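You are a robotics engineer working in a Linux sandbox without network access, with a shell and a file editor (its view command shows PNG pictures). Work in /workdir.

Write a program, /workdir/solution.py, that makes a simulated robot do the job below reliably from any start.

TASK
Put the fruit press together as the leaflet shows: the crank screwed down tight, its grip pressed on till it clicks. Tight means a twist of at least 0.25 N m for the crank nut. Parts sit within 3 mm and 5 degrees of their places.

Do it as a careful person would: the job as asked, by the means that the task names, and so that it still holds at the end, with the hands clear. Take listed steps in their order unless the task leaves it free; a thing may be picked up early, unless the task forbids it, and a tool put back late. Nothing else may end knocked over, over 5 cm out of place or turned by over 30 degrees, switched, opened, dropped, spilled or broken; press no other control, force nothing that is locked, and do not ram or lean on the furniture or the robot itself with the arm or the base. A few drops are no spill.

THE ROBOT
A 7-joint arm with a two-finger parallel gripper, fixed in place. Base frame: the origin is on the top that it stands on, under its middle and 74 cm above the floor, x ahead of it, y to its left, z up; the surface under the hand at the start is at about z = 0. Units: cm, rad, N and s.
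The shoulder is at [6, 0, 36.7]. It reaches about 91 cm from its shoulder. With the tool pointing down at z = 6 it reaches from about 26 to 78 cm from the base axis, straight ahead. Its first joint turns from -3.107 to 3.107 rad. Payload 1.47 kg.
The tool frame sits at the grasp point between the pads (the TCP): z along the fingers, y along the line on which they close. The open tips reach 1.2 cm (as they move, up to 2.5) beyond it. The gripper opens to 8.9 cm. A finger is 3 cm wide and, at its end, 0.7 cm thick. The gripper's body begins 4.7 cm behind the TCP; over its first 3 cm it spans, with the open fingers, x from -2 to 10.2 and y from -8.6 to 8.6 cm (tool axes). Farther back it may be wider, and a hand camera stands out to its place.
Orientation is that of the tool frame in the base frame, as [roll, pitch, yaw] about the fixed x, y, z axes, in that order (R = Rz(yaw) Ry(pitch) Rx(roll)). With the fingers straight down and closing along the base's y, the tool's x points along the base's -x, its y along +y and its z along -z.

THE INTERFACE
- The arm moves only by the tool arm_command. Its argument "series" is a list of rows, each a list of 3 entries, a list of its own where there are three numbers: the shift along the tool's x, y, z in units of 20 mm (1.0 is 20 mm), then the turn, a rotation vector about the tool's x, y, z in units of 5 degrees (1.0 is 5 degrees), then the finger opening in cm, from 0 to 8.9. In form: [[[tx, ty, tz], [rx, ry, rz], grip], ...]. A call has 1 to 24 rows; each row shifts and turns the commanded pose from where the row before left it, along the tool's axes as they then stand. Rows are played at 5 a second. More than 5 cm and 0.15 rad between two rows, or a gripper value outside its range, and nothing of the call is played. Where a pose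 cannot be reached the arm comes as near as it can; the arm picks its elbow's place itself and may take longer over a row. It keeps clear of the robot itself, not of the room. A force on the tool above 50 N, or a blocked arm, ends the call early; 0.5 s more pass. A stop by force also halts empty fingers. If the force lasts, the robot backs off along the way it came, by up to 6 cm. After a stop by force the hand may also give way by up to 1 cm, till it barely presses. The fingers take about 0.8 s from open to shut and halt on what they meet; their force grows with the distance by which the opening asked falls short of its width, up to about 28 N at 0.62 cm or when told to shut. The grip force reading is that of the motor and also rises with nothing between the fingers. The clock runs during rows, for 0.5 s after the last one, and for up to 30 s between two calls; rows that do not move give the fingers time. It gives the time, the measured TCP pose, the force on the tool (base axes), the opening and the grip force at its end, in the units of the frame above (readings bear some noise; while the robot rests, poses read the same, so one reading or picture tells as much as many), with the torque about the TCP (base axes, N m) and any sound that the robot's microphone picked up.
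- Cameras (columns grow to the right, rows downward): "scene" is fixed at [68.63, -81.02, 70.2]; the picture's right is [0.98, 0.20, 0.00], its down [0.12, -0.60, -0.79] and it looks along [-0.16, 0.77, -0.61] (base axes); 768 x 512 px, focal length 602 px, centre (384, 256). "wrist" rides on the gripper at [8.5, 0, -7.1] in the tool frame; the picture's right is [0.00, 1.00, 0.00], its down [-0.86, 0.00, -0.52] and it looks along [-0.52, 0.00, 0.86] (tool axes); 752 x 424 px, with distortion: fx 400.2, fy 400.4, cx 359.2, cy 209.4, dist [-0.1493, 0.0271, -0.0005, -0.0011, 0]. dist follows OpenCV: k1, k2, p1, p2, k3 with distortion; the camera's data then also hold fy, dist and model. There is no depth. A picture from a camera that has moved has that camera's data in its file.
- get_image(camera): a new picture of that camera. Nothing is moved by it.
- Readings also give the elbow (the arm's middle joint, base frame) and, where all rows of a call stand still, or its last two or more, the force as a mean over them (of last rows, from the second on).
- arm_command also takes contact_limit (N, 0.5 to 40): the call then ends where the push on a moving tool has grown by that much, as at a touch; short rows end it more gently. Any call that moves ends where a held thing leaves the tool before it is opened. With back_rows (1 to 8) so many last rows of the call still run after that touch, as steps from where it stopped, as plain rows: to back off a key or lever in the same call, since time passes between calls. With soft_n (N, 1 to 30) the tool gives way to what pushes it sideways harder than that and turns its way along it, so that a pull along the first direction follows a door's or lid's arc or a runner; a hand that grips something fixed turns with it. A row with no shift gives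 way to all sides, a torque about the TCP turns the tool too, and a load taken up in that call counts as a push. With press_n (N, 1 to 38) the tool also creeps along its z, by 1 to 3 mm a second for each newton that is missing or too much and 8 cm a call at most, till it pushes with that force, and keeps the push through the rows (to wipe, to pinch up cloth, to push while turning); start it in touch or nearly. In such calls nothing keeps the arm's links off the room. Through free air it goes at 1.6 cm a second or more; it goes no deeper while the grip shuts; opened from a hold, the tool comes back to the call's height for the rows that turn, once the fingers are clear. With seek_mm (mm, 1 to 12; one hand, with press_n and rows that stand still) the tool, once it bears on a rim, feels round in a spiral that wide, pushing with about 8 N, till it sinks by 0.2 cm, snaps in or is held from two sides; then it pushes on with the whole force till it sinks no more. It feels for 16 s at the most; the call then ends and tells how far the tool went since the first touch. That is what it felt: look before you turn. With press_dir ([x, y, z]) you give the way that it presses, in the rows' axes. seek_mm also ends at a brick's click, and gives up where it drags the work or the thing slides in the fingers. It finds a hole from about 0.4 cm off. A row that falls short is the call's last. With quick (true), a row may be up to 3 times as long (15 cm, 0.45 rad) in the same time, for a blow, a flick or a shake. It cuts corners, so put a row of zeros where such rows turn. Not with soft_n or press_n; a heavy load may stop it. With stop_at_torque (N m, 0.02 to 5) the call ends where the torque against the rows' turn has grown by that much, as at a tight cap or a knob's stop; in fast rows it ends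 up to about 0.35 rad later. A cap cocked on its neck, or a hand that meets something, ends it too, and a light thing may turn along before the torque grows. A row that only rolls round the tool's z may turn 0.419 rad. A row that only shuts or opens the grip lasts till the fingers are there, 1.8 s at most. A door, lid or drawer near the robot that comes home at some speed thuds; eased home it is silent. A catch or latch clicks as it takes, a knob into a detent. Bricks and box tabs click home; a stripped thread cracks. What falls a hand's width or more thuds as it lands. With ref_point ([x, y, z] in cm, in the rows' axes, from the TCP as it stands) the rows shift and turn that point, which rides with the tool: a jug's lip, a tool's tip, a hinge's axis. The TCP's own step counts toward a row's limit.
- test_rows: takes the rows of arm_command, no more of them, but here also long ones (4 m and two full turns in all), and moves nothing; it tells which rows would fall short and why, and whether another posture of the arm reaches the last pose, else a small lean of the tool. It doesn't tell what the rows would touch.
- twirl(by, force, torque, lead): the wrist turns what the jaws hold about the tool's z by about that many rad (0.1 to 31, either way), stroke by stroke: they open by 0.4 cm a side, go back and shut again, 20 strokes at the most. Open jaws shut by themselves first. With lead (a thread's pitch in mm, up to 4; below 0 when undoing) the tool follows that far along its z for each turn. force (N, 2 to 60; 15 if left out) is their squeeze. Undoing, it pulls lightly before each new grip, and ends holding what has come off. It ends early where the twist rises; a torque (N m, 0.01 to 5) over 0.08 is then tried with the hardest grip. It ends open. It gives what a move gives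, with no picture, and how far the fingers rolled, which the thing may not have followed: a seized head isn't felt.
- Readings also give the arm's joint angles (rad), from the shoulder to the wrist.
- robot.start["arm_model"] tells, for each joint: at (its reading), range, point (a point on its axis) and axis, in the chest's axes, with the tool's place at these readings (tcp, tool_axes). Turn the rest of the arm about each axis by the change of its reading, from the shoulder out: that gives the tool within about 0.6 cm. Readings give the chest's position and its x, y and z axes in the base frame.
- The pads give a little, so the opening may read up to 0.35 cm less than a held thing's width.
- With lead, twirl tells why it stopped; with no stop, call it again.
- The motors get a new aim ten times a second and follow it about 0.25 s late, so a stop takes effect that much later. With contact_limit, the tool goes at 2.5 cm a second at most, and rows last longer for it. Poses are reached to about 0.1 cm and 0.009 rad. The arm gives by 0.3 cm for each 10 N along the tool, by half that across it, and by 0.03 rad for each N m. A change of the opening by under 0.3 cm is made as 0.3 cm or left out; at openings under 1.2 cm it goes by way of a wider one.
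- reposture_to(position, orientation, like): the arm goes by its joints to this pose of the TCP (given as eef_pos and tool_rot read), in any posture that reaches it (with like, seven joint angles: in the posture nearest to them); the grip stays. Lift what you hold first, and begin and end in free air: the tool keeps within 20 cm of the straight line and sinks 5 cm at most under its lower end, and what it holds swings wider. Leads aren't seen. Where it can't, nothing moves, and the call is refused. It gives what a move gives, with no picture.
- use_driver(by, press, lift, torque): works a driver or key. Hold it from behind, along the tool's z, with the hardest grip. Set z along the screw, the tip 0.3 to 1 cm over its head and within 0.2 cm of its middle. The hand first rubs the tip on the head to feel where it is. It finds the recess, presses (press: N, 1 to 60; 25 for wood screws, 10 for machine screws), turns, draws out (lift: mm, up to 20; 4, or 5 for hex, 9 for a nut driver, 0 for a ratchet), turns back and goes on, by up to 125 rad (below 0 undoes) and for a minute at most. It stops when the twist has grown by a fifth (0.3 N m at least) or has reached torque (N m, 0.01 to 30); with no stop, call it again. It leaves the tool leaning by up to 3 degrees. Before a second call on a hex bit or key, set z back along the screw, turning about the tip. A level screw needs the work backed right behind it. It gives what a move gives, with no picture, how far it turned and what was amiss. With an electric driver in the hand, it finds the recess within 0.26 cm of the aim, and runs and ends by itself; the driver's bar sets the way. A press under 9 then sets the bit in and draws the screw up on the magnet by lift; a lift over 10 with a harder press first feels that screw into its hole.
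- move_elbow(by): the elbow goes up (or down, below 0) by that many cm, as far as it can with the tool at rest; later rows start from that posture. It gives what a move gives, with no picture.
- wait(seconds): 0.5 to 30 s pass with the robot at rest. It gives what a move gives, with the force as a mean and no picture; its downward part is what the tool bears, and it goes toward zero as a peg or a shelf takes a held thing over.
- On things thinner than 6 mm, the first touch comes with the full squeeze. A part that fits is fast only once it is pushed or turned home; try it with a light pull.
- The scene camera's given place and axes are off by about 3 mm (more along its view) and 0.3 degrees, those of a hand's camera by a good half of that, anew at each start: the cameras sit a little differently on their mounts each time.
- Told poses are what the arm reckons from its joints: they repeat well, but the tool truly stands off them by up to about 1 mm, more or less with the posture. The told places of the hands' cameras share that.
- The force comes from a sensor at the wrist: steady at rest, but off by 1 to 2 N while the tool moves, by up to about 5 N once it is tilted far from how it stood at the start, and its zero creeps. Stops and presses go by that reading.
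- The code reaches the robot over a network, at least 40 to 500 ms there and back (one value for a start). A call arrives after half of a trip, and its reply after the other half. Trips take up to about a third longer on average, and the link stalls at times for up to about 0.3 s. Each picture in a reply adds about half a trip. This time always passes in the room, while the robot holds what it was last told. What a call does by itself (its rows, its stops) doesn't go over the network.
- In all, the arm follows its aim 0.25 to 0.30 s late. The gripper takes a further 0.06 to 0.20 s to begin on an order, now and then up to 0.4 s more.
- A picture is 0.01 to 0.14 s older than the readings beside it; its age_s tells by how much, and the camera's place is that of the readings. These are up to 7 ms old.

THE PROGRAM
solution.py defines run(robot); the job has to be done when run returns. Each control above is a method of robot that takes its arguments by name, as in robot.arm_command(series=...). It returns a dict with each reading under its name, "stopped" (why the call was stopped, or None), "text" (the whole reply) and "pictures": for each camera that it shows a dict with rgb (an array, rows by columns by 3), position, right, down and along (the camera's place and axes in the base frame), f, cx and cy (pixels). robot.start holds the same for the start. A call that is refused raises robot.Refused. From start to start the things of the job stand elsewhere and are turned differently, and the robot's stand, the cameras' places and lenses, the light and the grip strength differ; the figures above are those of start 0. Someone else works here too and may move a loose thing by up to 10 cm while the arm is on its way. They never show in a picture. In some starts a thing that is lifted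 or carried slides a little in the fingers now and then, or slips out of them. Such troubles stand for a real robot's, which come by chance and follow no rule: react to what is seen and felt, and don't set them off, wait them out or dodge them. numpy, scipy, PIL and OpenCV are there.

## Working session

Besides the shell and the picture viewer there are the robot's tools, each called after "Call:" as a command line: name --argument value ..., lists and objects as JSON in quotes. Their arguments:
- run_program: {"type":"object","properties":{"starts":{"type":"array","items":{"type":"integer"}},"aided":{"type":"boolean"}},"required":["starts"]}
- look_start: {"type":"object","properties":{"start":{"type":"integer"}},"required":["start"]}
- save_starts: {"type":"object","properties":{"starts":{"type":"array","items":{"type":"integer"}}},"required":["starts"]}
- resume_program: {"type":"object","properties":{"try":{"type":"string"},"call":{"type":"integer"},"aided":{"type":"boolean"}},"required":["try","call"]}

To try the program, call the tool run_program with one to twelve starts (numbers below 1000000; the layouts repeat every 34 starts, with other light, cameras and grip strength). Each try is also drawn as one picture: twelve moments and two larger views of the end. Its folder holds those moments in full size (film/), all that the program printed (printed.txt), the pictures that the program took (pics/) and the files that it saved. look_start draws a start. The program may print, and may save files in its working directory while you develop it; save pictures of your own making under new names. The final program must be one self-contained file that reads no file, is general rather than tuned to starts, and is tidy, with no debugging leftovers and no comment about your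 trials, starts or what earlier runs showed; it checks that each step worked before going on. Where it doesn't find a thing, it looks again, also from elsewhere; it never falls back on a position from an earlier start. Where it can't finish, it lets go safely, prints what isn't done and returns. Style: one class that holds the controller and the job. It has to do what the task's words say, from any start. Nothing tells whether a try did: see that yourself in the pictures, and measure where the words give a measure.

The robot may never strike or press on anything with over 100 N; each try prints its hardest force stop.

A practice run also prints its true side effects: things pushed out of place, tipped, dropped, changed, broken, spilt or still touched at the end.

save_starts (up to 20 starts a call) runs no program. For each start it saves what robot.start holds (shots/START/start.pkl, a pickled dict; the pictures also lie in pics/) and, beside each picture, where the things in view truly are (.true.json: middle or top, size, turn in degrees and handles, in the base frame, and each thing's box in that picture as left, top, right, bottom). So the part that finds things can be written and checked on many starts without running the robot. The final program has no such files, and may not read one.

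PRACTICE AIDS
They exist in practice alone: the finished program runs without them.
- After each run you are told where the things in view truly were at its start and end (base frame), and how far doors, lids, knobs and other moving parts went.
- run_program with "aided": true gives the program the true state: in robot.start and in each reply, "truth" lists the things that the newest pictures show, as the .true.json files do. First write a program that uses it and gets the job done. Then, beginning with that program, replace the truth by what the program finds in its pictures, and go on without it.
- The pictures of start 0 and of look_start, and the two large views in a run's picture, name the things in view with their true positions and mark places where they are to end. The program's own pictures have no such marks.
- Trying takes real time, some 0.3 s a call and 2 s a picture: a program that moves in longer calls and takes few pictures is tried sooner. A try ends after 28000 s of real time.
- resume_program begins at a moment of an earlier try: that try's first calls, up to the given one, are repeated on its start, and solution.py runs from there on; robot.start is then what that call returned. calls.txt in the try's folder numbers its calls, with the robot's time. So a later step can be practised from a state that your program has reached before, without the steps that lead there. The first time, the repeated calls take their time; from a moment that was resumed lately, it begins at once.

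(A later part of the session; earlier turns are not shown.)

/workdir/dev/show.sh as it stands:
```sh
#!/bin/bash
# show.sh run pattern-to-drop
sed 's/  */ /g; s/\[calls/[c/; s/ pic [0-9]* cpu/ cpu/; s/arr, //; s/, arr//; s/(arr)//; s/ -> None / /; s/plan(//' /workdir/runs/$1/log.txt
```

```bash
cd /workdir && cat src/72_crank.py src/80_build.py src/99_run.py; cat dev/spy.py dev/all.py dev/lib.py dev/sum.sh dev/odd.sh
```

```text
    # The crank

    def swing_about(self, place, angle, rise):
        """Turns the hand about an upright line."""
        shares = np.linspace(0, 1, 9)[1:]
        return self.play(shifted(pose(place) @ turned(angle * shares) @ pose(-place) @ self.aim, rise * shares[:, None] * Z))

    def start_thread(self, seat, feel):
        """Sets the held nut on the spindle's top and turns it. Tells whether it then resists a light pull."""
        in_hand = self.held.in_hand
        self.line(self.hold_at(shifted(seat, 0.6 * Z)), 0.5)
        before = self.aim
        self.swing_about(seat[:3, 3], STARTING_TURN, 0)
        self.rest()
        free, turn = self.force, difference(self.aim, before)[5]
        self.sink(seat, -0.5, 3.0, 0.08)
        if feel:
            self.rest(seek_mm=4, **self.downward(5))
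        self.swing_about((self.aim @ in_hand)[:3, 3], -turn, 0 if feel else -0.1)
        self.shift((0.5 if feel else 0.38) * Z, 0.1)
        self.rest()
        caught = self.holding() and free[2] - self.force[2] > 4.5
        if caught:
            self.shift(-0.028 * (free[2] - self.force[2]) * Z)
        return caught and self.holding()

    def put_nut(self, seats, mouth):
        for attempt in range(4):
            visit = self.bring_over(self.pan @ seats, 0.8)
            if visit and self.start_thread(visit.seat, attempt > 0):
                nut = self.let_go(visit.opening)
                self.accept(nut, visit.frame)
                if self.measure_crank(nut, self.look(self.on_press(22), 24, 2)):
                    return True
                self.give_up(nut)
                break
        return False

    def measure_crank(self, nut, views):
        """Measures how far the nut is turned and how high it stands. Tells whether it is seen on the spindle."""
        part, screens = PARTS["nut"], screens_of(thing for thing in self.built if thing.kind not in ("nut", "grip"))
        frames = pose(self.on_press(nut.frame[2, 3])) @ around(120)
        hold = stiffness(np.array([0.1, 0.1, 0.2 if len(views) > 1 else 0.03]), np.array([0.003, 0.003, 0.3]))
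        frames = [nut.frame, *frames[np.argsort(-edge_merit(part.shape, frames, views, None, 0.25))[:4]]]
        frames = [fit(part.shape, frame, views, None, (10, 8, 6, 4, 3, 2, 2), (frame, hold), screens) for frame in frames]
        scores = [np.average(found, weights=share + 1e-6)
                  for share, found in (support(part.shape, frame, views, None, screens, 2.5).T for frame in frames)]
        if not views or max(scores) < 0.55:
            return False
        nut.frame = frames[np.argmax(scores)]
        if self.part("grip"):
            self.part("grip").frame = nut.frame @ GRIP_SEAT
        return True

    def over_hub(self, nut, rise):
        """The tool pose, a rise over the one at which the fingers stand on either side of the nut's hub."""
        return pose(nut.frame[:3, 3] + (0.6 + tip_reach(CRANK_OPENING) + rise) * Z,
                    spin(np.arctan2(nut.frame[1, 0], nut.frame[0, 0]), 2) @ spin(np.pi, 0))

    def hover_over_crank(self, nut):
        self.get_clear()
        self.fingers(CRANK_OPENING)
        tools = self.over_hub(nut, 9) @ around(4)
        return any(self.go(tool) for tool in tools[np.argsort(unhandiness(tools))])

    def straddle(self, nut):
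        """Winds the wrist back and lowers the fingers on either side of the hub. Tells whether they got down."""
        over = self.over_hub(nut, 2.8)
        turn = np.arctan2(*(self.aim[:3, :3].T @ over[:3, 0])[[1, 0]])
        least = JOINT_LOW[6] + 0.3 - self.joints[6]
        self.roll(least + (turn - least) % np.pi, 0.35)
        over = over if over[:3, 0] @ self.aim[:3, 0] > 0 else over @ turned(np.pi)
        return self.line(over, 1.0) and self.creep(shifted(over, -2.8 * Z), 4.0, 0.35) < 0.4

    def push_round(self, nut):
        """Pushes the crank round with loose fingers, as far as the wrist goes. Tells whether it met resistance."""
        before = self.joints[6]
        met = not self.roll(JOINT_HIGH[6] - 0.15 - before, 0.09, stop_at_torque=0.07)
        turn = max(self.joints[6] - before - CRANK_PLAY, 0)
        nut.frame = shifted(nut.frame, -PITCH * turn / (2 * np.pi) * Z) @ turned(-turn)
        self.roll(-0.25, 0.1)
        return met

    def tighten(self, nut):
        """Grips the hub and turns it by small steps. Tells whether the twist rose to tight."""
        self.rest()
        free, before, twists = self.moment[2], self.joints[6], np.zeros(1)
        self.fingers(CRANK_OPENING - 1.5)
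        while len(twists) < (45 if twists[-1] > 0.1 else 16) and twists[-1] < TIGHT and (twists > 0.7 * TIGHT).sum() < 16:
            self.play([self.aim @ turned(0.03)] * 3)
            twists = np.append(twists, self.moment[2] - free)
        nut.frame = nut.frame @ turned(before - self.joints[6])
        self.fingers(CRANK_OPENING)
        return twists[-1] > 0.7 * TIGHT

    def screw_down(self, met=False):
        """Runs the nut down the spindle and tightens it. Tells whether it is tight and is seen down on the washer."""
        nut, in_place = self.part("nut"), self.hover_over_crank(self.part("nut"))
        for _ in range(30):
            if not (in_place and self.measure_crank(nut, [self.snap()]) and self.straddle(nut)):
                self.find_press()
                in_place = self.measure_crank(nut, self.look(self.on_press(21), 22, 2)) and self.hover_over_crank(nut)
                continue
            tight, met = (self.tighten(nut), False) if met else (False, self.push_round(nut))
            in_place = self.shift(2.8 * Z, 0.7, contact_limit=6)
            if tight:
                return (self.measure_crank(nut, self.look(self.on_press(21), 22, 2))
                        and abs(nut.frame[2, 3] - self.on_press(NUT_SEAT)[2]) < 0.25)
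        return False

    def fit_nut(self):
        return (self.part("nut") or self.fit_part("nut", pose(SPINDLE_TOP * Z) @ around(24), 0.0, self.put_nut)) and self.screw_down()

    def put_grip(self, seats):
        """Stands the held grip on the crank's pin. It dabs about for the pin, since rubbing would turn the crank."""
        mouth = PIN_TOP - CRANK_BAR[2][1]
        visit = self.bring_over(seats, mouth + 0.8)
        for offset in DABS if visit else []:
            seat = shifted(visit.seat, offset)
            if self.holding():
                self.line(self.hold_at(shifted(seat, (mouth + 0.3) * Z)), 0.5)
            if not self.sink(seat, mouth - 0.8, 3.5, 0.08):
                break
            if self.height_over(seat) < mouth - 0.4:
                if self.sink(seat, 0.1, 4.0, 0.12):
                    self.let_go(visit.opening)
                break
            self.shift(0.35 * Z)

    def fit_grip(self):
        """Puts the grip on the crank's pin and presses it home. Tells whether it clicked and is seen in its seat."""
        nut, self.clicked = self.part("nut"), False
        for _ in range(16):
            self.measure_crank(nut, self.look(apply(nut.frame, (PIN + 3 * Z)[None])[0], 21, 2))
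            seats, grips = nut.frame @ GRIP_SEAT @ around(24), self.choose("grip")
            offset = grips[0].frame[:3, 3] - seats[0, :3, 3] if grips else None
            if grips and norm(offset[:2]) < 0.45 and abs(offset[2]) < 1.9:
                if self.clicked and self.sits(grips[0], seats[0]):
                    return self.accept(grips[0], seats[0])
                self.press_on(grips[0], apply(grips[0].frame, GRIP_HEIGHT * Z[None])[0], 38)
            elif self.fetch(grips, seats):
                self.put_grip(seats)
            self.put_aside()
        return False

    # The whole job

    def steps(self):
        return [("finding the press", self.find_workplace),
                ("finding the parts", self.survey),
                ("the first four staves", lambda: self.fit_staves(PAN_SLOTS[:4])),
                ("the other four staves", lambda: self.fit_staves(PAN_SLOTS)),
                ("the ring", self.fit_ring),
                ("the plunger", lambda: self.fit_round_part("plunger", PAN_FLOOR, SPINDLE_TOP)),
                ("the spacer", lambda: self.fit_round_part("spacer", SPACER_SEAT, SPINDLE_TOP)),
                ("the washer", lambda: self.fit_round_part("washer", WASHER_SEAT, SPINDLE_TOP)),
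                ("the crank nut", self.fit_nut),
                ("the grip", self.fit_grip),
                ("checking that the crank is still tight", lambda: self.screw_down(met=True)),
                ("the last look over all parts", self.review)]

    def attempt(self, step):
        """Runs a step, and runs it again if the robot refuses a call in it."""
        for _ in range(3):
            try:
                self.put_aside()
                return step()
            except self.robot.Refused:
                self.aim = self.tool
        return False

    def build(self):
        """Does the steps in their order, up to the first that fails, and leaves the hand empty and clear."""
        steps = self.steps()
        while steps and self.attempt(steps[0][1]):
            steps.pop(0)
        self.attempt(self.step_back)
        print("Not done: " + ", ".join(name for name, _ in steps) if steps else "The press is put together.")

    def step_back(self):
        if self.board is not None:
            self.get_clear()
            self.shift(min(max(40 - self.tool[2, 3], 0), 8) * Z, contact_limit=10)

def run(robot):
    PressBuilder(robot).build()
import pickle,time,os,functools
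np.set_printoptions(precision=2,suppress=True,linewidth=200)
_print=print; _log=open('log.txt','w',buffering=1)
def log(*a): _print(*a,file=_log)
class Spy:
    def __init__(s,r): s.r=r; s.start=r.start; s.Refused=r.Refused; s.n=0; s.truth=None; s.pics=0; s.clock=0
    def __getattr__(s,n):
        f=getattr(s.r,n)
        def g(**k):
            s.n+=1
            try: out=f(**k)
            except s.r.Refused as e: s.n-=1; log("   REFUSED" if n!='reposture_to' else '   refused',s.n,n,str(e)[:200]); raise
            s.clock=out.get('clock',s.clock)
            if out.get('truth'): s.truth=out['truth']
            if n=='get_image': s.pics+=1
            if out.get('stopped') or 'out of reach' in out.get('text','') or 'heard' in out.get('text','') or 'press_n' in k or 'soft_n' in k or n=='twirl' or 'sound' in out.get('text','').lower():
                extra=[l[:110] for l in out['text'].split('\n') if not l.startswith(('clock','eef_pos','tool_rot','wrist_force','moment','gripper_width','grasp_force','joint','elbow','chest','mean force','stopped','truth','stops so far','joints allow'))]
                if not('contact_limit' in k and 'changed by as much' in str(out.get('stopped'))) or extra: log('   call',s.n,n,{a:b for a,b in k.items() if a in('contact_limit','press_n','soft_n','seek_mm','stop_at_torque','by')},'F',np.array(out['wrist_force']),'M',np.array(out['moment']),'w',out['gripper_width'],'|',str(out.get('stopped'))[:90],'|',extra[:3])
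            if n=='reposture_to':
                d=np.abs(np.array(out['joint angles'])-k['like']).max()
                if d>.3 and abs(k['like'][1])>.1: log('   posture off',s.n,np.array(k['like']),np.array(out['joint angles']))
            return out
        return g
def brief(x,b):
    if isinstance(x,Record):
        if hasattr(x,'pick'): return 'plan(%s g%d w%.1f c%.1f tilt %.0f/%.0f open %.1f/%.1f)'%(x.thing.kind,x.grasp,PARTS[x.thing.kind].widths[x.grasp],x.cost,angle_between(x.pick.tool[:3,2],-Z)/DEG,angle_between(x.put.tool[:3,2],-Z)/DEG,x.pick.opening,x.put.opening)
        if hasattr(x,'kind') and hasattr(x,'frame'): return '%s%s t%.0f q%.2f'%(x.kind,apply(inverse(b.board),middle(x)[None])[0],angle_between(x.frame[:3,2],Z)/DEG,getattr(x,'quality',0))
        if hasattr(x,'shift'): return 'touch(tilt %.0f shift %s)'%(angle_between(x.tool[:3,2],-Z)/DEG,x.shift@b.board[:3,:3])
        if hasattr(x,'back'): return 'visit(tilt %.0f open %.1f)'%(angle_between(x.tool[:3,2],-Z)/DEG,x.opening)
        return 'rec'
    if isinstance(x,np.ndarray): return str(x) if x.size<7 else 'arr'
    if isinstance(x,(list,tuple)): return '[%d]'%len(x)
    return '%.2f'%x if isinstance(x,float) else str(x)
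_depth=[0]
def trace(name,after=None):
    f=getattr(PressBuilder,name)
    @functools.wraps(f)
    def g(b,*a,**k):
        t=time.process_time(); n=b.robot.n; old=b.held and b.held.in_hand; _depth[0]+=1
        try: out=f(b,*a,**k)
        finally: _depth[0]-=1
        log(' '*_depth[0]+'%s(%s) -> %s [calls %d-%d pic %d cpu %.0f]'%(name,', '.join(brief(x,b) for x in a),brief(out,b),n+1,b.robot.n,b.robot.pics,time.process_time()-t),after(b,old) if after else '')
        return out
    setattr(PressBuilder,name,g)
def held_info(b,old):
    if b.held is None: return 'nothing held'
    d=difference(b.held.in_hand,old) if old is not None else np.zeros(6)
    return 'q%.2f w%.2f moved %s %s'%(getattr(b.held,'quality',0),b.width,d[:3],d[3:]/DEG)
def where(b,old):
    if b.held is None: return ''
    f=inverse(b.board)@b.tool@b.held.in_hand
    return 'at %s F %s'%(f[:3,3],b.force)
def stock(b,old): return '' if not hasattr(b,'_stock') else b._stock
def save_state(b,tag):
    pickle.dump({k:v for k,v in b.__dict__.items() if k!='robot'},open('state_%s_%d.pkl'%(tag,b.robot.n),'wb'))
def load_state(robot,path):
    import glob
    b=PressBuilder.__new__(PressBuilder); b.__dict__.update(pickle.load(open(glob.glob(path)[0],'rb'))); b.robot=Spy(robot)
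    if not hasattr(b,'pan'):
        b.pan=b.board; b.last_seen={}; b.furnish()
        for t in b.loose+b.built: t.tries=0
    for t in b.loose+b.built: t.sure=getattr(t,'sure',True)
    b.unseen=getattr(b,'unseen',{}); b.clicked=getattr(b,'clicked',False); b.note(robot.start); b.aim=b.tool
    return b
def forces(b,old): return 'F %s M %s q7 %.2f'%(b.force,b.moment,b.joints[6])
for _n in ('take','plan_transfer','bring_over','let_go','set_down','lay_down','inspect','search','fit_part','put_aside','sight','close_on','slide','plan_slide','touch','press_on','find_press','review','start_thread','confirm','push_round','tighten','screw_down','put_grip'): trace(_n)
trace('measure_held',held_info); trace('sink',where); trace('insert',where); trace('give_way',where)
_seen=PressBuilder.seen_in
def seen_in(b,thing,seat,views):
    o=_seen(b,thing,seat,views); d=difference(inverse(seat)@thing.frame,np.eye(4)); log(' '*_depth[0],'seen_in',o,len(views),d[:3],d[3:]/DEG,'q%.2f'%thing.quality); return o
PressBuilder.seen_in=seen_in
_fp=PressBuilder.fit_press
def fit_press(b,*a):
    o=_fp(b,*a); log(' '*_depth[0],'press',(inverse(b.board)@o[0])[:3,3]-(inverse(b.board)@b.pan)[:3,3],'share %.2f found %.2f'%o[1:]); return o
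PressBuilder.fit_press=fit_press
_mc=PressBuilder.measure_crank
def measure_crank(b,nut,views):
    o=_mc(b,nut,views); f=inverse(b.pan)@nut.frame; log(' '*_depth[0],'crank',o,len(views),f[:3,3],'yaw %.0f'%(np.arctan2(f[1,0],f[0,0])/DEG),'call',b.robot.n); return o
PressBuilder.measure_crank=measure_crank
_travel=PressBuilder.travel
def travel(b,*a):
    o=_travel(b,*a)
    if not o: log(' '*_depth[0],'TRAVEL FAILED',b.robot.n,b.joints,a[0],b.stopped[:50])
    return o
PressBuilder.travel=travel
_creep=PressBuilder.creep
def creep(b,goal,*a,**k):
    o=_creep(b,goal,*a,**k)
    if o>0 and b.held is None and b.opening>0: log(' '*_depth[0],'creep stop left %.2f at'%o,(inverse(b.board)@b.tool)[:3,3],'call',b.robot.n,b.force,b.stopped[:150])
    return o
PressBuilder.creep=creep
import traceback,warnings
warnings.showwarning=lambda m,c,f,l,*a,**k: log('WARNING',m,l)
_attempt=PressBuilder.attempt
def attempt(b,step):
    b.step=getattr(b,'step',-1)+1; save_state(b,'s%d'%b.step); log('=== STEP',b.step,'call',b.robot.n,'clock',b.robot.clock)
    for k in range(2):
        try: return _attempt(b,step)
        except Exception: log('CRASH',traceback.format_exc())
    return False
PressBuilder.attempt=attempt
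_choose=PressBuilder.choose
def choose(b,kind,*a):
    save_state(b,'c_'+kind); return _choose(b,kind,*a)
PressBuilder.choose=choose
def finish(b):
    b.build(); save_state(b,'end'); log('END',b.robot.n,b.robot.clock,[t.kind for t in b.built])
def run(robot): finish(PressBuilder(Spy(robot)))
def go_on(robot,path):
    b=load_state(robot,'/workdir/runs/'+path); k=b.step-(1 if '/state_s' in path else 0); first=b.step; b.step-=1
    steps=PressBuilder.steps; PressBuilder.steps=lambda s: steps(s)[first:]
    finish(b)
import glob,os,pickle,sys,time,json
sys.path.insert(0,'/workdir/dev')
from tile import tile
_src=''.join(open(_f).read() for _f in sorted(glob.glob('/workdir/src/[0-9]*.py'))); open('/tmp/whole.py','w').write(_src)
exec(compile(_src,'/tmp/whole.py','exec'),globals())
np.set_printoptions(precision=3,suppress=True,linewidth=170)
def oldview(path):
    g,p,r=pickle.load(open(path+'.pkl','rb')); v=make_view(list(g['pictures'].values())[0])
    v.tool=pose(p,Rotation.from_euler('xyz',r).as_matrix()); return v
def draw(view,items,scale=2,crop=True,screens=(),pad=25):
    im=cv2.resize(view.rgb[:,:,::-1],None,fx=scale,fy=scale,interpolation=cv2.INTER_CUBIC); im=(255*(im/255.)**.75).astype(np.uint8); allp=[]
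    for m,T in items:
        e=visible_edges(m,T,view,screens); allp.append(e.pixels)
        for p,c in zip((e.pixels+.5)*scale-.5,e.contour): cv2.circle(im,(int(p[0]*16),int(p[1]*16)),12,(0,255,0) if c else (255,255,0),-1,cv2.LINE_AA,4)
    allp=np.concatenate(allp) if allp else []
    if crop and len(allp):
        lo=np.maximum((allp.min(0)-pad)*scale,0).astype(int); hi=((allp.max(0)+pad)*scale).astype(int); im=im[lo[1]:hi[1],lo[0]:hi[0]]
    return im
def picview(path):
    j=json.load(open(path[:-4]+'.json')); j=j.get('camera',j) if 'position' not in j else j
    j['rgb']=cv2.imread(path)[:,:,::-1].copy(); return make_view(j)
def load_survey(path):
    d=pickle.load(open(path,'rb'))
    for v in d['views']:
        v.rgb=cv2.imdecode(v.rgb,1); v.light=cv2.GaussianBlur(v.rgb.astype(np.float32)/255,(0,0),.7); v.maps={}; v.grain=np.median(norm((v.light[::4,2:]-v.light[::4,:-2])@TONES))/2
    return d
NAMES={'oak stave':'stave','slotted ring':'ring','pressing plunger':'plunger','spacer block':'spacer','thrust washer':'washer','crank nut':'nut','crank grip':'grip'}
def truth_of(s):
    T=json.load(open(f'/workdir/shots/{s%34}/pics/000_scene.true.json'))['things']; W=json.load(open(f'/workdir/shots/{s%34}/pics/000_wrist.true.json'))['things']
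    T+=[w for w in W if not any(t['centre']==w['centre'] for t in T)]
    return [Record(kind=NAMES[t['name']],centre=np.array(t['centre']),yaw=t['yaw'],tilt=t['tilt']) for t in T if t['name'] in NAMES]
def room_of(D):
    r=TABLE+STAND+placed(BOARD_BULK+PAN_BULK+SURROUNDINGS,D['board'])
    return r+(placed(LEAFLET_BULK,D['leaflet']) if D['leaflet'] is not None else [])
def offline(path):
    b=PressBuilder.__new__(PressBuilder); b.__dict__.update(pickle.load(open(path,'rb')))
    for t in b.loose+b.built: t.sure=getattr(t,'sure',True)
    return b
def oldpic(b,path):
    j=json.load(open(path[:-4]+'.json')); j=j.get('camera',j) if 'position' not in j else j
    j['rgb']=cv2.imread(path)[:,:,::-1].copy(); return b.develop('wrist' if 'wrist' in path else 'scene',j)
def pic_of(run,call):
    calls=[int(l.split()[0]) for l in open(f'/workdir/runs/{run}/calls.txt') if 'get_image' in l]
    pics=sorted(glob.glob(f'/workdir/runs/{run}/pics/*.png'),key=lambda p:int(os.path.basename(p).split('_')[0]))
    k=max(i for i,c in enumerate(calls) if c<=call)
    return pics[len(pics)-len(calls)+k]
def views_in(b,run,last,n):
    P=sorted(glob.glob(f'/workdir/runs/{run}/pics/*.png'),key=lambda p:int(os.path.basename(p).split('_')[0]))
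    P=[p for p in P if not os.path.basename(p).startswith('000_')]
    return [oldpic(b,p) for p in P[last-n:last]]
def onb(b,t): return '%s%s t%.0f q%.2f'%(t.kind,apply(inverse(b.board),middle(t)[None])[0].round(1),angle_between(t.frame[:3,2],Z)/DEG,t.quality)
#!/bin/bash
# sum.sh run-number : one block per start
for d in /workdir/runs/$1_*; do n=$(basename $d); l=$d/log.txt
echo "$n $(grep -h '^Not done\|put together' $d/printed.txt | cut -c1-60) | $(grep '^END' $l | cut -d'[' -f1) steps@$(grep '=== STEP' $l | awk '{printf "%s ",$5}')| lost $(grep -c 'left the tool' $l) thud $(grep -c thud $l) search $(grep -c '^ *search' $l) slide $(grep -c '^ *slide' $l) takeF $(grep -c '^ *take.*False' $l) insF $(grep -c '^ *insert.*False' $l) confF $(grep -c '^ *confirm.*False' $l) seek $(grep -c seek_mm $l) setdown $(grep -c '^ *set_down' $l) laydown $(grep -c '^ *lay_down' $l) findpress $(grep -c '^ *find_press' $l) trav $(grep -c 'TRAVEL FAILED' $l) crash $(grep -c '^CRASH' $l) warn $(grep -c '^WARNING' $l)"
done
#!/bin/bash
# odd.sh run [from to] : the log without the routine lines
/workdir/dev/show.sh $1 | awk -v a=${2:-0} -v b=${3:-99999} '{ if (match($0,/\[c [0-9]+/)) c=substr($0,RSTART+3,RLENGTH-3)+0; if (c>=a && c<=b) print }' | grep -v "^ *refused\|^ *sink\|^ *press \[\|measure_held.*True\|^ *close_on.*True\|^ *sight.*-> \[\|^ *let_go\|^ *put_aside\|^ *bring_over.*visit\|^ *seen_in True\|^ *confirm.*True\|^ *insert.*True\|^ *crank True\|^ *push_round.*False\|^ *plan_transfer.*-> \|^ *inspect\|call.*press_n.*None | \[\]\|^ *touch.*-> \[" | sed 's/ cpu [0-9]*//; s/<bound.*>>//; s/; the commanded pose.*|/ |/' | cut -c1-${W:-170}
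```

```bash
cd /workdir && dev/sum.sh 030; W=150 dev/odd.sh 030_start8 | head -130
```

```text
030_start10  |  steps@0 32 | lost 0 thud 0 search 0 slide 0 takeF 0 insF 0 confF 0 seek 0 setdown 0 laydown 0 findpress 0 trav 0 crash 0 warn 0
030_start11 The press is put together. | END 1034 1849.3  steps@0 39 62 228 502 532 573 602 693 896 986 1024 1033 | lost 1 thud 0 search 1 slide 2 takeF 1 insF 0 confF 0 seek 3 setdown 2 laydown 0 findpress 0 trav 0 crash 0 warn 0
030_start12  |  steps@0 33 | lost 0 thud 0 search 0 slide 0 takeF 0 insF 0 confF 0 seek 0 setdown 0 laydown 0 findpress 0 trav 0 crash 0 warn 0
030_start13  |  steps@0 32 | lost 0 thud 0 search 0 slide 0 takeF 0 insF 0 confF 0 seek 0 setdown 0 laydown 0 findpress 0 trav 0 crash 0 warn 0
030_start14 Not done: the other four staves, the ring, the plunger, the  | END 911 1660.3  steps@0 30 50 269 910 | lost 0 thud 0 search 0 slide 152 takeF 0 insF 0 confF 0 seek 0 setdown 2 laydown 0 findpress 0 trav 0 crash 0 warn 0
030_start15 The press is put together. | END 1021 1893.3  steps@0 31 55 334 555 588 631 663 700 894 971 1010 1020 | lost 0 thud 0 search 1 slide 1 takeF 0 insF 0 confF 0 seek 1 setdown 5 laydown 1 findpress 0 trav 5 crash 0 warn 0
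030_start16 The press is put together. | END 1020 1750.6  steps@0 32 54 237 520 548 584 616 674 857 968 1008 1019 | lost 1 thud 0 search 2 slide 0 takeF 2 insF 0 confF 0 seek 0 setdown 2 laydown 0 findpress 0 trav 0 crash 0 warn 0
030_start17 Not done: the crank nut, the grip, checking that the crank i | END 856 1509.4  steps@0 35 59 213 505 536 570 602 674 855 | lost 4 thud 1 search 3 slide 13 takeF 4 insF 1 confF 0 seek 6 setdown 2 laydown 1 findpress 0 trav 1 crash 0 warn 0
030_start4 Not done: the other four staves, the ring, the plunger, the  | END 926 2177.6  steps@0 34 62 218 924 | lost 0 thud 0 search 0 slide 28 takeF 0 insF 0 confF 0 seek 0 setdown 1 laydown 0 findpress 0 trav 0 crash 0 warn 0
030_start7 Not done: the other four staves, the ring, the plunger, the  | END 947 1943.1  steps@0 40 63 232 946 | lost 0 thud 0 search 0 slide 162 takeF 0 insF 0 confF 0 seek 4 setdown 1 laydown 0 findpress 0 trav 0 crash 0 warn 0
030_start8 The press is put together. | END 1516 3107.9  steps@0 31 60 267 1017 1073 1108 1139 1170 1352 1469 1506 1515 | lost 3 thud 1 search 4 slide 24 takeF 5 insF 1 confF 0 seek 7 setdown 3 laydown 0 findpress 0 trav 1 crash 0 warn 0
030_start9 Not done: the washer, the crank nut, the grip, checking that | END 846 1570.7  steps@0 29 54 250 536 567 600 632 845 | lost 0 thud 0 search 0 slide 19 takeF 0 insF 0 confF 0 seek 1 setdown 3 laydown 0 findpress 0 trav 0 crash 0 warn 0
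=== STEP 0 call 0 clock 0
=== STEP 1 call 31 clock 46.6
=== STEP 2 call 60 clock 114.1
 take(stave g57 w3.3 c3.0 tilt 29/60 open 5.5/5.5)) -> True [c 72-83] 
 call 95 arm_command {'seek_mm': 4, 'press_n': 6} F [ 0.2 -0.9 4.1] M [-0.2 0.13 0.1 ] w 3.32 | None | ['the tool went since the first touch: [-0.06, 
 insert(1.50) -> False [c 92-96] at [-3.89 3.82 11.5 ] F [ 0.1 -0.4 0.6]
 call 106 arm_command {'seek_mm': 4, 'press_n': 6} F [-0.3 -0.4 0.6] M [-0.05 0.08 -0.01] w 3.32 | stopped in row 3: it sank and bears again, or is he
 seen_in False 1 [-0.07 0.2 -0.19] [-0.86 0.13 0.01] q0.87
fit_part(stave, 1.50) -> True [c 61-117] 
 take(stave g87 w3.3 c4.1 tilt 24/50 open 5.5/5.5)) -> True [c 124-135] 
fit_part(stave, 1.50) -> True [c 118-149] 
 take(stave g57 w3.3 c3.4 tilt 14/60 open 5.5/5.5)) -> True [c 163-174] 
 call 186 arm_command {'seek_mm': 4, 'press_n': 6} F [ 5.8 -0.7 6.1] M [ 0.13 -0.31 0.03] w 3.32 | None | ['the tool went since the first touch: [-0.4
fit_part(stave, 1.50) -> True [c 150-189] 
 take(stave g87 w3.3 c5.9 tilt 40/50 open 4.1/5.5)) -> True [c 200-210] 
 bring_over(2.30) [c 211-210] 
 bring_over(2.30) [c 211-210] 
 bring_over(2.30) [c 211-210] 
 set_down(1.50) -> True [c 212-226] 
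 take(stave g157 w1.0 c1.5 tilt 20/20 open 3.2/3.2)) -> True [c 233-242] 
fit_part(stave, 1.50) -> True [c 190-256] 
review() -> True [c 257-267] 
=== STEP 3 call 267 clock 511.5
 plan_transfer(stave[ 5.5 15.5 1.9] t90 q0.91) [c 273-272] 
 take(stave g57 w3.3 c2.8 tilt 30/60 open 5.5/5.5)) -> True [c 273-284] 
 set_down(1.50) -> True [c 285-297] 
 take(stave g156 w1.0 c1.8 tilt 20/20 open 3.2/3.2)) -> True [c 307-320] 
 call 331 arm_command {'seek_mm': 4, 'press_n': 6} F [ 0.4 -0.2 0.5] M [ 0.08 0.03 -0.01] w 0.99 | stopped in row 3: it sank and bears again, or is he
fit_part(stave, 1.50) -> True [c 268-334] 
 plan_transfer(stave[-27.58 -0.02 1.91] t90 q0.82) [c 342-341] 
 plan_transfer(stave[-27.58 -0.02 1.91] t90 q0.82) [c 342-341] 
 plan_transfer(stave[-27.58 -0.02 1.91] t90 q0.82) [c 342-341] 
 plan_slide(stave[-27.58 -0.02 1.91] t90 q0.82) -> touch(tilt 0 shift [ 1.34 -3.23 0. ]) [c 342-341] 
 slide(stave[-26.19 -3.21 1.91] t90 q0.82) -> True [c 342-352] 
 sight(stave[-26.2 -3.2 1.9] t90 q0.93) [c 373-373] 
 take(stave g59 w3.3 c3.8 tilt 30/60 open 5.5/5.5)) -> False [c 367-373] 
 search(stave) [c 374-385] 
 take(stave g56 w3.3 c3.4 tilt 30/60 open 5.5/5.5)) -> True [c 392-406] 
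fit_part(stave, 1.50) -> True [c 335-422] 
 close_on(3.30) -> False [c 443-445] 
 take(stave g65 w3.3 c6.1 tilt 34/60 open 4.1/5.5)) -> False [c 437-447] 
 close_on(3.30) -> False [c 465-467] 
 take(stave g65 w3.3 c5.2 tilt 37/60 open 5.5/5.5)) -> False [c 460-469] 
 plan_slide(stave[-25.52 20.24 1.26] t90 q0.70) -> touch(tilt 20 shift [0. 3.5 0. ]) [c 482-481] 
 touch(touch(tilt 20 shift [0. 3.5 0. ])) [c 482-487] 
 slide(stave[-25.52 20.24 1.26] t90 q0.70) -> True [c 482-488] 
 sight(stave[-25.46 20.26 1.15] t89 q0.68) [c 502-502] 
 take(stave g64 w3.3 c5.2 tilt 36/60 open 5.5/5.5)) -> False [c 499-502] 
 search(stave) [c 503-513] 
 plan_transfer(stave[-25.76 -10.47 1.85] t90 q0.93) [c 522-521] 
 plan_transfer(stave[-25.76 -10.47 1.85] t90 q0.93) [c 522-521] 
 plan_transfer(stave[-25.76 -10.47 1.85] t90 q0.93) [c 522-521] 
 plan_slide(stave[-25.76 -10.47 1.85] t90 q0.93) [c 522-521] 
 slide(stave[-25.76 -10.47 1.85] t90 q0.93) -> False [c 522-521] 
 take(washer g5 w3.4 c2.2 tilt 20/20 open 5.6/5.6)) -> True [c 522-535] 
 set_down(0.00) -> True [c 536-546] 
 plan_transfer(stave[-25.67 -10.37 1.95] t90 q0.70) [c 565-564] 
 plan_transfer(stave[-25.67 -10.37 1.95] t90 q0.70) [c 565-564] 
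 plan_transfer(stave[-25.67 -10.37 1.95] t90 q0.70) [c 565-564] 
 plan_slide(stave[-25.67 -10.37 1.95] t90 q0.70) [c 565-564] 
 slide(stave[-25.67 -10.37 1.95] t90 q0.70) -> False [c 565-564] 
 plan_slide(stave[-25.73 -10.41 1.88] t90 q0.83) [c 576-575] 
 slide(stave[-25.73 -10.41 1.88] t90 q0.83) -> False [c 576-575] 
 plan_transfer(stave[-25.67 -10.36 1.95] t90 q0.73) [c 596-595] 
 plan_transfer(stave[-25.67 -10.36 1.95] t90 q0.73) [c 596-595] 
 plan_transfer(stave[-25.67 -10.36 1.95] t90 q0.73) [c 596-595] 
 plan_slide(stave[-25.67 -10.36 1.95] t90 q0.73) [c 596-595] 
 slide(stave[-25.67 -10.36 1.95] t90 q0.73) -> False [c 596-595] 
 plan_transfer(stave[-25.72 -10.39 1.89] t90 q0.81) [c 605-604] 
 plan_transfer(stave[-25.72 -10.39 1.89] t90 q0.81) [c 605-604] 
 plan_transfer(stave[-25.72 -10.39 1.89] t90 q0.81) [c 605-604] 
 plan_slide(stave[-25.72 -10.39 1.89] t90 q0.81) [c 605-604] 
 slide(stave[-25.72 -10.39 1.89] t90 q0.81) -> False [c 605-604] 
 plan_transfer(stave[-25.51 20.28 0.81] t86 q0.65) [c 619-618] 
 plan_transfer(stave[-25.51 20.28 0.81] t86 q0.65) [c 619-618] 
 plan_transfer(stave[-25.51 20.28 0.81] t86 q0.65) [c 619-618] 
 plan_slide(stave[-25.51 20.28 0.81] t86 q0.65) -> touch(tilt 0 shift [-4.24 4.24 0. ]) [c 619-618] 
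 slide(stave[-29.81 24.54 0.81] t86 q0.65) -> True [c 619-626] 
 plan_slide(stave[-29.79 24.56 0.49] t90 q0.87) -> touch(tilt 0 shift [5.54 2.3 0. ]) [c 637-636] 
 slide(stave[-24.19 26.88 0.49] t90 q0.87) -> True [c 637-648] 
 take(stave g35 w3.3 c4.3 tilt 15/75 open 5.5/5.5)) -> True [c 662-671] 
 call 672 reposture_to {} F [-0.7 0.2 0.7] M [-0.03 -0.05 0.01] w 2.4 | the held thing left the tool | ['heard: thud']
 TRAVEL FAILED 672 [-0.12 0.17 -0.24 1.84 -0. 0.82 1.59] [-1.21 -0.2 -0.57 2.7 1.18 1.37 0.62] the held thing left the tool; the commanded pose i
 bring_over(2.30) [c 672-672] 
 bring_over(2.30) [c 673-672] 
 bring_over(2.30) [c 673-672] 
 search(stave) [c 673-683] 
 plan_transfer(stave[-4.84 36.53 0.6 ] t90 q0.92) [c 692-691] 
 plan_transfer(stave[-4.84 36.53 0.6 ] t90 q0.92) [c 692-691] 
 plan_transfer(stave[-4.84 36.53 0.6 ] t90 q0.92) [c 692-691] 
 plan_slide(stave[-4.84 36.53 0.6 ] t90 q0.92) -> touch(tilt 40 shift [-2.3 -5.54 0. ]) [c 692-691] 
 slide(stave[-7.11 31.02 0.6 ] t90 q0.92) -> True [c 692-701] 
 take(stave g59 w3.3 c3.5 tilt 30/60 open 5.5/5.5)) -> True [c 715-726] 
 call 739 arm_command {'seek_mm': 4, 'press_n': 6} F [1.2 3.2 8.8] M [ 0.07 -0.14 -0.06] w 3.32 | None | ['the tool went since the first touch: [0.09,
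 give_way([-0.4 0. 1.2], [ 0.04 0.12 -0.01]) [c 741-743] at [-0.03 -5.29 10.35] F [2.5 0.8 2.2]
 seen_in False 1 [-0.03 0.26 -0.18] [ 0.66 0.06 -0.02] q0.83
fit_part(stave, 1.50) -> True [c 423-757] 
 plan_slide(stave[-25.68 -10.34 2.01] t90 q0.92) [c 769-768] 
 slide(stave[-25.68 -10.34 2.01] t90 q0.92) -> False [c 769-768] 
 plan_transfer(stave[-25.66 -10.33 1.99] t90 q0.93) [c 780-779] 
 plan_transfer(stave[-25.66 -10.33 1.99] t90 q0.93) [c 780-779] 
 plan_transfer(stave[-25.66 -10.33 1.99] t90 q0.93) [c 780-779] 
 plan_slide(stave[-25.66 -10.33 1.99] t90 q0.93) [c 780-779] 
 slide(stave[-25.66 -10.33 1.99] t90 q0.93) -> False [c 780-779] 
 plan_transfer(stave[-25.74 -10.41 1.9 ] t90 q0.87) [c 792-791] 
 plan_transfer(stave[-25.74 -10.41 1.9 ] t90 q0.87) [c 792-791] 
 plan_transfer(stave[-25.74 -10.41 1.9 ] t90 q0.87) [c 792-791] 
 plan_slide(stave[-25.74 -10.41 1.9 ] t90 q0.87) [c 792-791] 
 slide(stave[-25.74 -10.41 1.9 ] t90 q0.87) -> False [c 792-791] 
 plan_slide(stave[-25.7 -10.39 1.92] t90 q0.78) [c 811-810] 
 slide(stave[-25.7 -10.39 1.92] t90 q0.78) -> False [c 811-810] 
 plan_transfer(stave[-25.75 -10.42 1.9 ] t90 q0.86) [c 823-822] 
 plan_transfer(stave[-25.75 -10.42 1.9 ] t90 q0.86) [c 823-822] 
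 plan_transfer(stave[-25.75 -10.42 1.9 ] t90 q0.86) [c 823-822] 
 plan_slide(stave[-25.75 -10.42 1.9 ] t90 q0.86) [c 823-822] 
 slide(stave[-25.75 -10.42 1.9 ] t90 q0.86) -> False [c 823-822] 
 plan_transfer(stave[-25.69 -10.37 1.92] t90 q0.74) [c 840-839] 
 plan_transfer(stave[-25.69 -10.37 1.92] t90 q0.74) [c 840-839] 
 plan_transfer(stave[-25.69 -10.37 1.92] t90 q0.74) [c 840-839] 
 plan_slide(stave[-25.69 -10.37 1.92] t90 q0.74) [c 840-839] 
 slide(stave[-25.69 -10.37 1.92] t90 q0.74) -> False [c 840-839] 
 plan_slide(stave[-25.72 -10.43 1.89] t90 q0.82) [c 852-851] 
 slide(stave[-25.72 -10.43 1.89] t90 q0.82) -> False [c 852-851] 
 plan_transfer(stave[-25.69 -10.36 1.9 ] t90 q0.69) [c 868-867] 
 plan_transfer(stave[-25.69 -10.36 1.9 ] t90 q0.69) [c 868-867] 
 plan_transfer(stave[-25.69 -10.36 1.9 ] t90 q0.69) [c 868-867] 
 plan_slide(stave[-25.69 -10.36 1.9 ] t90 q0.69) [c 868-867] 
 slide(stave[-25.69 -10.36 1.9 ] t90 q0.69) -> False [c 868-867] 
 plan_transfer(stave[-25.74 -10.41 1.92] t90 q0.86) [c 880-879] 
 plan_transfer(stave[-25.74 -10.41 1.92] t90 q0.86) [c 880-879] 
```

```bash
cd /workdir; W=150 dev/odd.sh 030_start8 880 1100 | head -50; ls runs/030_start8 | head -20; ls runs/030_start8/film | head
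```

```text
 plan_transfer(stave[-25.74 -10.41 1.92] t90 q0.86) [c 880-879] 
 plan_transfer(stave[-25.74 -10.41 1.92] t90 q0.86) [c 880-879] 
 plan_transfer(stave[-25.74 -10.41 1.92] t90 q0.86) [c 880-879] 
 plan_slide(stave[-25.74 -10.41 1.92] t90 q0.86) [c 880-879] 
 slide(stave[-25.74 -10.41 1.92] t90 q0.86) -> False [c 880-879] 
 plan_slide(stave[-25.72 -10.35 2.02] t90 q0.70) [c 896-895] 
 slide(stave[-25.72 -10.35 2.02] t90 q0.70) -> False [c 896-895] 
 plan_transfer(stave[-25.67 -10.34 1.94] t90 q0.93) [c 907-906] 
 plan_transfer(stave[-25.67 -10.34 1.94] t90 q0.93) [c 907-906] 
 plan_transfer(stave[-25.67 -10.34 1.94] t90 q0.93) [c 907-906] 
 plan_slide(stave[-25.67 -10.34 1.94] t90 q0.93) [c 907-906] 
 slide(stave[-25.67 -10.34 1.94] t90 q0.93) -> False [c 907-906] 
 plan_transfer(stave[-25.74 -10.41 1.92] t90 q0.83) [c 919-918] 
 plan_transfer(stave[-25.74 -10.41 1.92] t90 q0.83) [c 919-918] 
 plan_transfer(stave[-25.74 -10.41 1.92] t90 q0.83) [c 919-918] 
 plan_slide(stave[-25.74 -10.41 1.92] t90 q0.83) [c 919-918] 
 slide(stave[-25.74 -10.41 1.92] t90 q0.83) -> False [c 919-918] 
 plan_slide(stave[-25.69 -10.32 1.96] t90 q0.70) [c 935-934] 
 slide(stave[-25.69 -10.32 1.96] t90 q0.70) -> False [c 935-934] 
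 plan_transfer(stave[-25.65 -10.33 1.95] t90 q0.92) [c 946-945] 
 plan_transfer(stave[-25.65 -10.33 1.95] t90 q0.92) [c 946-945] 
 plan_transfer(stave[-25.65 -10.33 1.95] t90 q0.92) [c 946-945] 
 plan_slide(stave[-25.65 -10.33 1.95] t90 q0.92) [c 946-945] 
 slide(stave[-25.65 -10.33 1.95] t90 q0.92) -> False [c 946-945] 
review() -> True [c 946-956] 
 take(stave g113 w3.3 c7.3 tilt 49/40 open 4.1/5.5)) -> True [c 975-989] 
fit_part(stave, 1.50) -> True [c 957-1006] 
review() -> True [c 1007-1017] 
=== STEP 4 call 1017 clock 2175.2
 call 1033 arm_command {} F [0. 0.3 1.3] M [ 0. 0.02 -0.01] w 1.72 | stopped in row 5: the held thing left the tool | []
 measure_held() -> False [c 1034-1033] nothing held
 take(ring g9 w2.6 c3.3 tilt 18/18 open 4.8/4.8)) -> False [c 1024-1033] 
 search(ring) [c 1034-1041] 
 take(ring g21 w2.6 c3.3 tilt 18/18 open 4.8/4.8)) -> True [c 1049-1059] 
fit_part(ring, 1.50) -> True [c 1018-1073] 
=== STEP 5 call 1073 clock 2277.1
 take(plunger g17 w3.2 c3.4 tilt 39/50 open 5.4/5.4)) -> True [c 1080-1091] 
fit_part(plunger, 16.00) -> True [c 1074-1108] 
=== STEP 6 call 1108 clock 2341.2
calls.txt
film
film.png
log.txt
pics
printed.txt
solution.py
state_c_grip_1358.pkl
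state_c_grip_1439.pkl
state_c_grip_1463.pkl
state_c_nut_1170.pkl
state_c_plunger_1073.pkl
state_c_ring_1017.pkl
state_c_ring_1033.pkl
state_c_spacer_1108.pkl
state_c_stave_117.pkl
state_c_stave_149.pkl
state_c_stave_189.pkl
state_c_stave_226.pkl
state_c_stave_267.pkl
00_0s.png
01_45s.png
02_152s.png
03_253s.png
04_491s.png
05_748s.png
06_1032s.png
07_1273s.png
08_1747s.png
09_2162s.png
```

```bash
cd /workdir && W=150 dev/odd.sh 030_start15 | head -60; W=150 dev/odd.sh 030_start11 | grep -v "^fit_part\|take.*True" | head -30;  W=150 dev/odd.sh 030_start16 | grep -v "^fit_part\|take.*True" | head -30
```

```text
=== STEP 0 call 0 clock 0
=== STEP 1 call 31 clock 46.5
=== STEP 2 call 55 clock 96.4
 take(stave g129 w1.0 c1.4 tilt 20/20 open 3.2/3.2)) -> True [c 64-76] 
 TRAVEL FAILED 80 [-1.51 -0.81 0.92 1.96 -1.81 -0.42 2.04] [-0.34 -0.35 0.1 2.46 0.18 0.7 -0.35] 
 bring_over(2.30) [c 77-80] 
 call 82 reposture_to {} F [-0.2 -0.9 0. ] M [0.03 0.08 0.16] w 0.99 | the arm was blocked | ['the forearm leant on something, up to 66 N']
 TRAVEL FAILED 82 [-1.82 -0.9 0.78 1.67 -1.85 -0.62 2.34] [-0.47 -0.36 0.23 2.46 0.25 0.71 -0.41] the arm was blocked; the commanded pose is now the
 bring_over(2.30) [c 81-82] 
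 call 83 arm_command {} F [-0.1 -2.7 0.5] M [0.04 0.1 0.26] w 0.99 | stopped in row 2: the arm was blocked (forearm on something outside) | ['the fore
 TRAVEL FAILED 83 [-1.78 -0.89 0.78 1.69 -1.83 -0.59 2.29] [-0.47 -0.36 0.23 2.46 0.25 0.71 -0.41] stopped in row 2: the arm was blocked (forearm on 
 bring_over(2.30) [c 83-83] 
 call 85 reposture_to {} F [ 0.4 -1.3 0.1] M [0.02 0.06 0.13] w 0.99 | the arm was blocked (forearm on something outside) | ['the forearm leant on som
 posture off 85 [-2.02 -0.83 0.78 1.33 -1.9 -0.79 2.51] [-1.8 -0.89 0.79 1.68 -1.83 -0.6 2.31]
 TRAVEL FAILED 85 [-1.8 -0.89 0.79 1.68 -1.83 -0.6 2.31] [ 0.36 -0.2 -0.03 2.52 -0.49 0.73 1.46] the arm was blocked (forearm on something outside)
 bring_over(2.30) [c 85-85] 
 set_down(1.50) -> False [c 85-85] 
 bring_over(0.80) [c 86-85] 
 set_down(0.00) -> False [c 86-85] 
 call 86 arm_command {} F [ 0.5 -1.2 0.1] M [0.01 0.06 0.12] w 0.99 | stopped in row 3: the arm was blocked (forearm on something outside) | ['the for
 TRAVEL FAILED 86 [-1.74 -0.89 0.79 1.74 -1.78 -0.53 2.24] [-0.98 -0.48 0.14 2.54 0.07 1.08 -0.1 ] stopped in row 3: the arm was blocked (forearm on 
 call 93 arm_command {'contact_limit': 3.0} F [ 0.1 -0.1 -0.4] M [0.01 0. 0. ] w 0.99 | stopped in row 6: the force on the tool changed by as much as 
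 lay_down() [c 86-95] 
 search(stave) [c 96-120] 
 take(stave g157 w1.0 c1.2 tilt 20/20 open 3.2/3.2)) -> True [c 130-139] 
 call 148 arm_command {'contact_limit': 7.0} F [-0.1 -2.8 0.6] M [-0.15 -0.12 0.03] w 0.99 | stopped in row 9: the force on the tool changed by as muc
fit_part(stave, 1.50) -> True [c 56-151] 
 take(stave g157 w1.0 c1.5 tilt 20/20 open 3.2/3.2)) -> True [c 160-172] 
 call 186 arm_command {'contact_limit': 7.0} F [-1.4 -1.4 0.2] M [-0.02 0.06 0.03] w 0.99 | stopped in row 9: the force on the tool changed by as much
fit_part(stave, 1.50) -> True [c 152-189] 
 plan_transfer(stave[-36.29 4.35 3.47] t90 q0.77) [c 197-196] 
 plan_transfer(stave[-30.8 -1.98 1.81] t90 q0.90) [c 197-196] 
 take(stave g56 w3.3 c2.8 tilt 30/60 open 5.5/5.5)) -> True [c 197-206] 
 call 219 arm_command {'contact_limit': 7.0} F [-0.9 -0.6 0.8] M [ 0.01 -0.07 -0.04] w 3.27 | stopped in row 9: the force on the tool changed by as mu
 set_down(1.50) -> True [c 207-221] 
 take(stave g156 w1.0 c1.4 tilt 19/20 open 3.2/3.2)) -> True [c 232-242] 
 call 253 arm_command {'contact_limit': 7.0} F [-1. -0.1 0.2] M [ 0.04 -0.04 -0.01] w 0.99 | stopped in row 9: the force on the tool changed by as muc
fit_part(stave, 1.50) -> True [c 190-256] 
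 plan_transfer(stave[-20.34 -2.22 1.92] t90 q0.93) [c 264-263] 
 take(stave g59 w3.3 c3.6 tilt 30/60 open 5.5/5.5)) -> True [c 264-276] 
 call 290 arm_command {'contact_limit': 7.0} F [-0.4 -0.2 0.5] M [ 0.04 -0.08 -0.03] w 3.27 | stopped in row 9: the force on the tool changed by as mu
 set_down(1.50) -> True [c 277-292] 
 take(stave g128 w1.0 c1.3 tilt 20/20 open 3.2/3.2)) -> True [c 301-310] 
 call 320 arm_command {'contact_limit': 7.0} F [-0.3 -0.5 0.3] M [0.02 0.02 0.01] w 0.99 | stopped in row 9: the force on the tool changed by as much 
fit_part(stave, 1.50) -> True [c 257-323] 
review() -> True [c 324-334] 
=== STEP 3 call 334 clock 595.4
 take(stave g68 w3.3 c5.0 tilt 30/60 open 5.5/5.5)) -> True [c 340-350] 
fit_part(stave, 1.50) -> True [c 335-366] 
 plan_transfer(stave[ -5.55 -19.34 1.59] t90 q0.95) [c 383-382] 
 take(stave g169 w1.0 c3.2 tilt 45/45 open 3.2/3.2)) -> True [c 383-395] 
 call 407 arm_command {'contact_limit': 3.0} F [ 0. -1. -0.2] M [0.02 0.02 0.07] w 0.99 | stopped in row 8: the force on the tool changed by as much a
 set_down(1.50) -> True [c 396-410] 
 take(stave g157 w1.0 c1.3 tilt 20/20 open 3.2/3.2)) -> True [c 419-428] 
 call 436 arm_command {'contact_limit': 3.0} F [ 0. -0.7 -0.1] M [ 0. -0.03 0.01] w 0.99 | stopped in row 11: the force on the tool changed by as much
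fit_part(stave, 1.50) -> True [c 367-440] 
 call 457 arm_command {'contact_limit': 4.0} F [-0.3 -0.9 0.9] M [ 0.1 0.03 -0.01] w 4.72 | stopped in row 5: the force on the tool changed by as much
 creep stop left 0.08 at [-40.78 9.14 3.83] call 457 [-0.3 -0.9 0.9] stopped in row 5: the force on the tool changed by as much as was asked; the comm
 take(stave g14 w3.3 c5.5 tilt 1/90 open 4.7/5.5)) -> True [c 449-462] 
 call 474 arm_command {'contact_limit': 7.0} F [-0.6 -0.7 0.6] M [0.03 0.01 0.08] w 3.27 | stopped in row 8: the force on the tool changed by as much 
=== STEP 0 call 0 clock 0
=== STEP 1 call 39 clock 62.9
=== STEP 2 call 62 clock 112.2
 seen_in False 1 [ 0.19 0.06 -0.21] [-0.04 -0.99 0.55] q0.95
review() -> True [c 217-228] 
=== STEP 3 call 228 clock 387.2
 plan_transfer(stave[-29.32 8.5 1.92] t90 q0.76) [c 236-235] 
 plan_transfer(stave[-29.32 8.5 1.92] t90 q0.76) [c 236-235] 
 plan_transfer(stave[-29.32 8.5 1.92] t90 q0.76) [c 236-235] 
 plan_slide(stave[-29.32 8.5 1.92] t90 q0.76) -> touch(tilt 0 shift [18. -0. 0.]) [c 236-235] 
 slide(stave[-11.24 8.43 1.92] t90 q0.76) -> True [c 236-244] 
 plan_transfer(stave[-28.89 -0.83 1.89] t89 q0.86) [c 252-251] 
 call 273 arm_command {'seek_mm': 4, 'press_n': 6} F [-0.4 0.2 0. ] M [ 0. -0.11 0.04] w 3.31 | stopped in row 3: it sank and bears again, or is held 
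 set_down(1.50) -> True [c 262-275] 
 call 352 arm_command {'seek_mm': 4, 'press_n': 6} F [-0.5 -0.4 0.2] M [ 0.02 -0.06 -0.01] w 3.31 | stopped in row 3: it sank and bears again, or is h
 seen_in False 1 [-0.27 0.27 -0.15] [-0.64 0.33 -0.51] q0.84
 plan_transfer(stave[-15.62 -0.19 1.99] t90 q0.77) [c 377-376] 
 set_down(1.50) -> True [c 390-403] 
 plan_transfer(stave[-44.04 2.24 0.83] t87 q0.81) [c 446-445] 
 plan_transfer(stave[-44.04 2.24 0.83] t87 q0.81) [c 446-445] 
 plan_transfer(stave[-44.04 2.24 0.83] t87 q0.81) [c 446-445] 
 plan_slide(stave[-44.04 2.24 0.83] t87 q0.81) -> touch(tilt 0 shift [-2.47 -2.47 0. ]) [c 446-445] 
 slide(stave[-46.58 -0.17 0.83] t87 q0.81) -> True [c 446-454] 
review() -> True [c 492-502] 
=== STEP 4 call 502 clock 894.4
=== STEP 5 call 532 clock 944.3
 seen_in False 1 [ 0.08 0.03 -0.29] [-0.73 0.15 -0.01] q0.96
=== STEP 6 call 573 clock 1012.3
=== STEP 7 call 602 clock 1062.2
 call 621 arm_command {'contact_limit': 15} F [-0.8 0. 1.6] M [-0.02 -0.13 -0.01] w 2.52 | stopped in row 1: the held thing left the tool | []
=== STEP 0 call 0 clock 0
=== STEP 1 call 32 clock 45.6
=== STEP 2 call 54 clock 85.6
 call 156 arm_command {'contact_limit': 12} F [ 0.2 -0.7 0.1] M [ 0.06 0.01 -0.05] w 5.6 | None | ['out of reach, approached as far as the arm can: ro
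 call 158 arm_command {} F [ 0.1 -0.8 -0.1] M [ 0.08 0.01 -0.06] w 5.6 | None | ['out of reach, approached as far as the arm can: row 3 (row 3: the ar
 call 159 arm_command {} F [ 0.4 -0.6 0. ] M [ 0.05 0.03 -0.02] w 5.6 | None | ['out of reach, approached as far as the arm can: row 1 (row 1: the arm
 call 160 arm_command {} F [ 0.3 -0.5 -0.1] M [ 0.05 0.03 -0.02] w 5.6 | None | ['out of reach, approached as far as the arm can: row 1 (row 1: the ar
 call 161 arm_command {} F [ 0.3 -0.7 0.2] M [ 0.06 0.01 -0.04] w 5.6 | None | ['out of reach, approached as far as the arm can: row 1 (row 1: the arm
 plan_transfer(stave[-23.1 -1.74 1.9 ] t90 q0.93) [c 169-168] 
 set_down(1.50) -> True [c 180-194] 
review() -> True [c 227-237] 
=== STEP 3 call 237 clock 418.6
 bring_over(2.30) [c 253-252] 
 bring_over(2.30) [c 253-252] 
 bring_over(2.30) [c 253-252] 
 set_down(1.50) -> True [c 255-267] 
 seen_in False 1 [ 0.05 0.21 -0.27] [-0.17 -0.12 0.43] q0.89
 search(stave) [c 379-479] 
review() -> True [c 510-520] 
=== STEP 4 call 520 clock 856.4
=== STEP 5 call 548 clock 903.6
=== STEP 6 call 584 clock 966.9
=== STEP 7 call 616 clock 1022.0
 call 633 arm_command {'contact_limit': 15} F [-0.7 0.4 0.1] M [-0.07 -0.05 0. ] w 2.48 | stopped in row 7: the held thing left the tool | []
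 measure_held() -> False [c 635-634] nothing held
 take(washer g0 w3.4 c0.8 tilt 1/0 open 5.6/5.6)) -> False [c 625-634] 
 search(washer) [c 635-645] 
=== STEP 8 call 674 clock 1120.8
 start_thread(False) -> True [c 707-714] 
 call 815 arm_command {'stop_at_torque': 0.07} F [-0.5 0.7 0.2] M [-0.09 0. 0. ] w 3.44 | stopped in row 3: the torque grew by the amount asked | []
```

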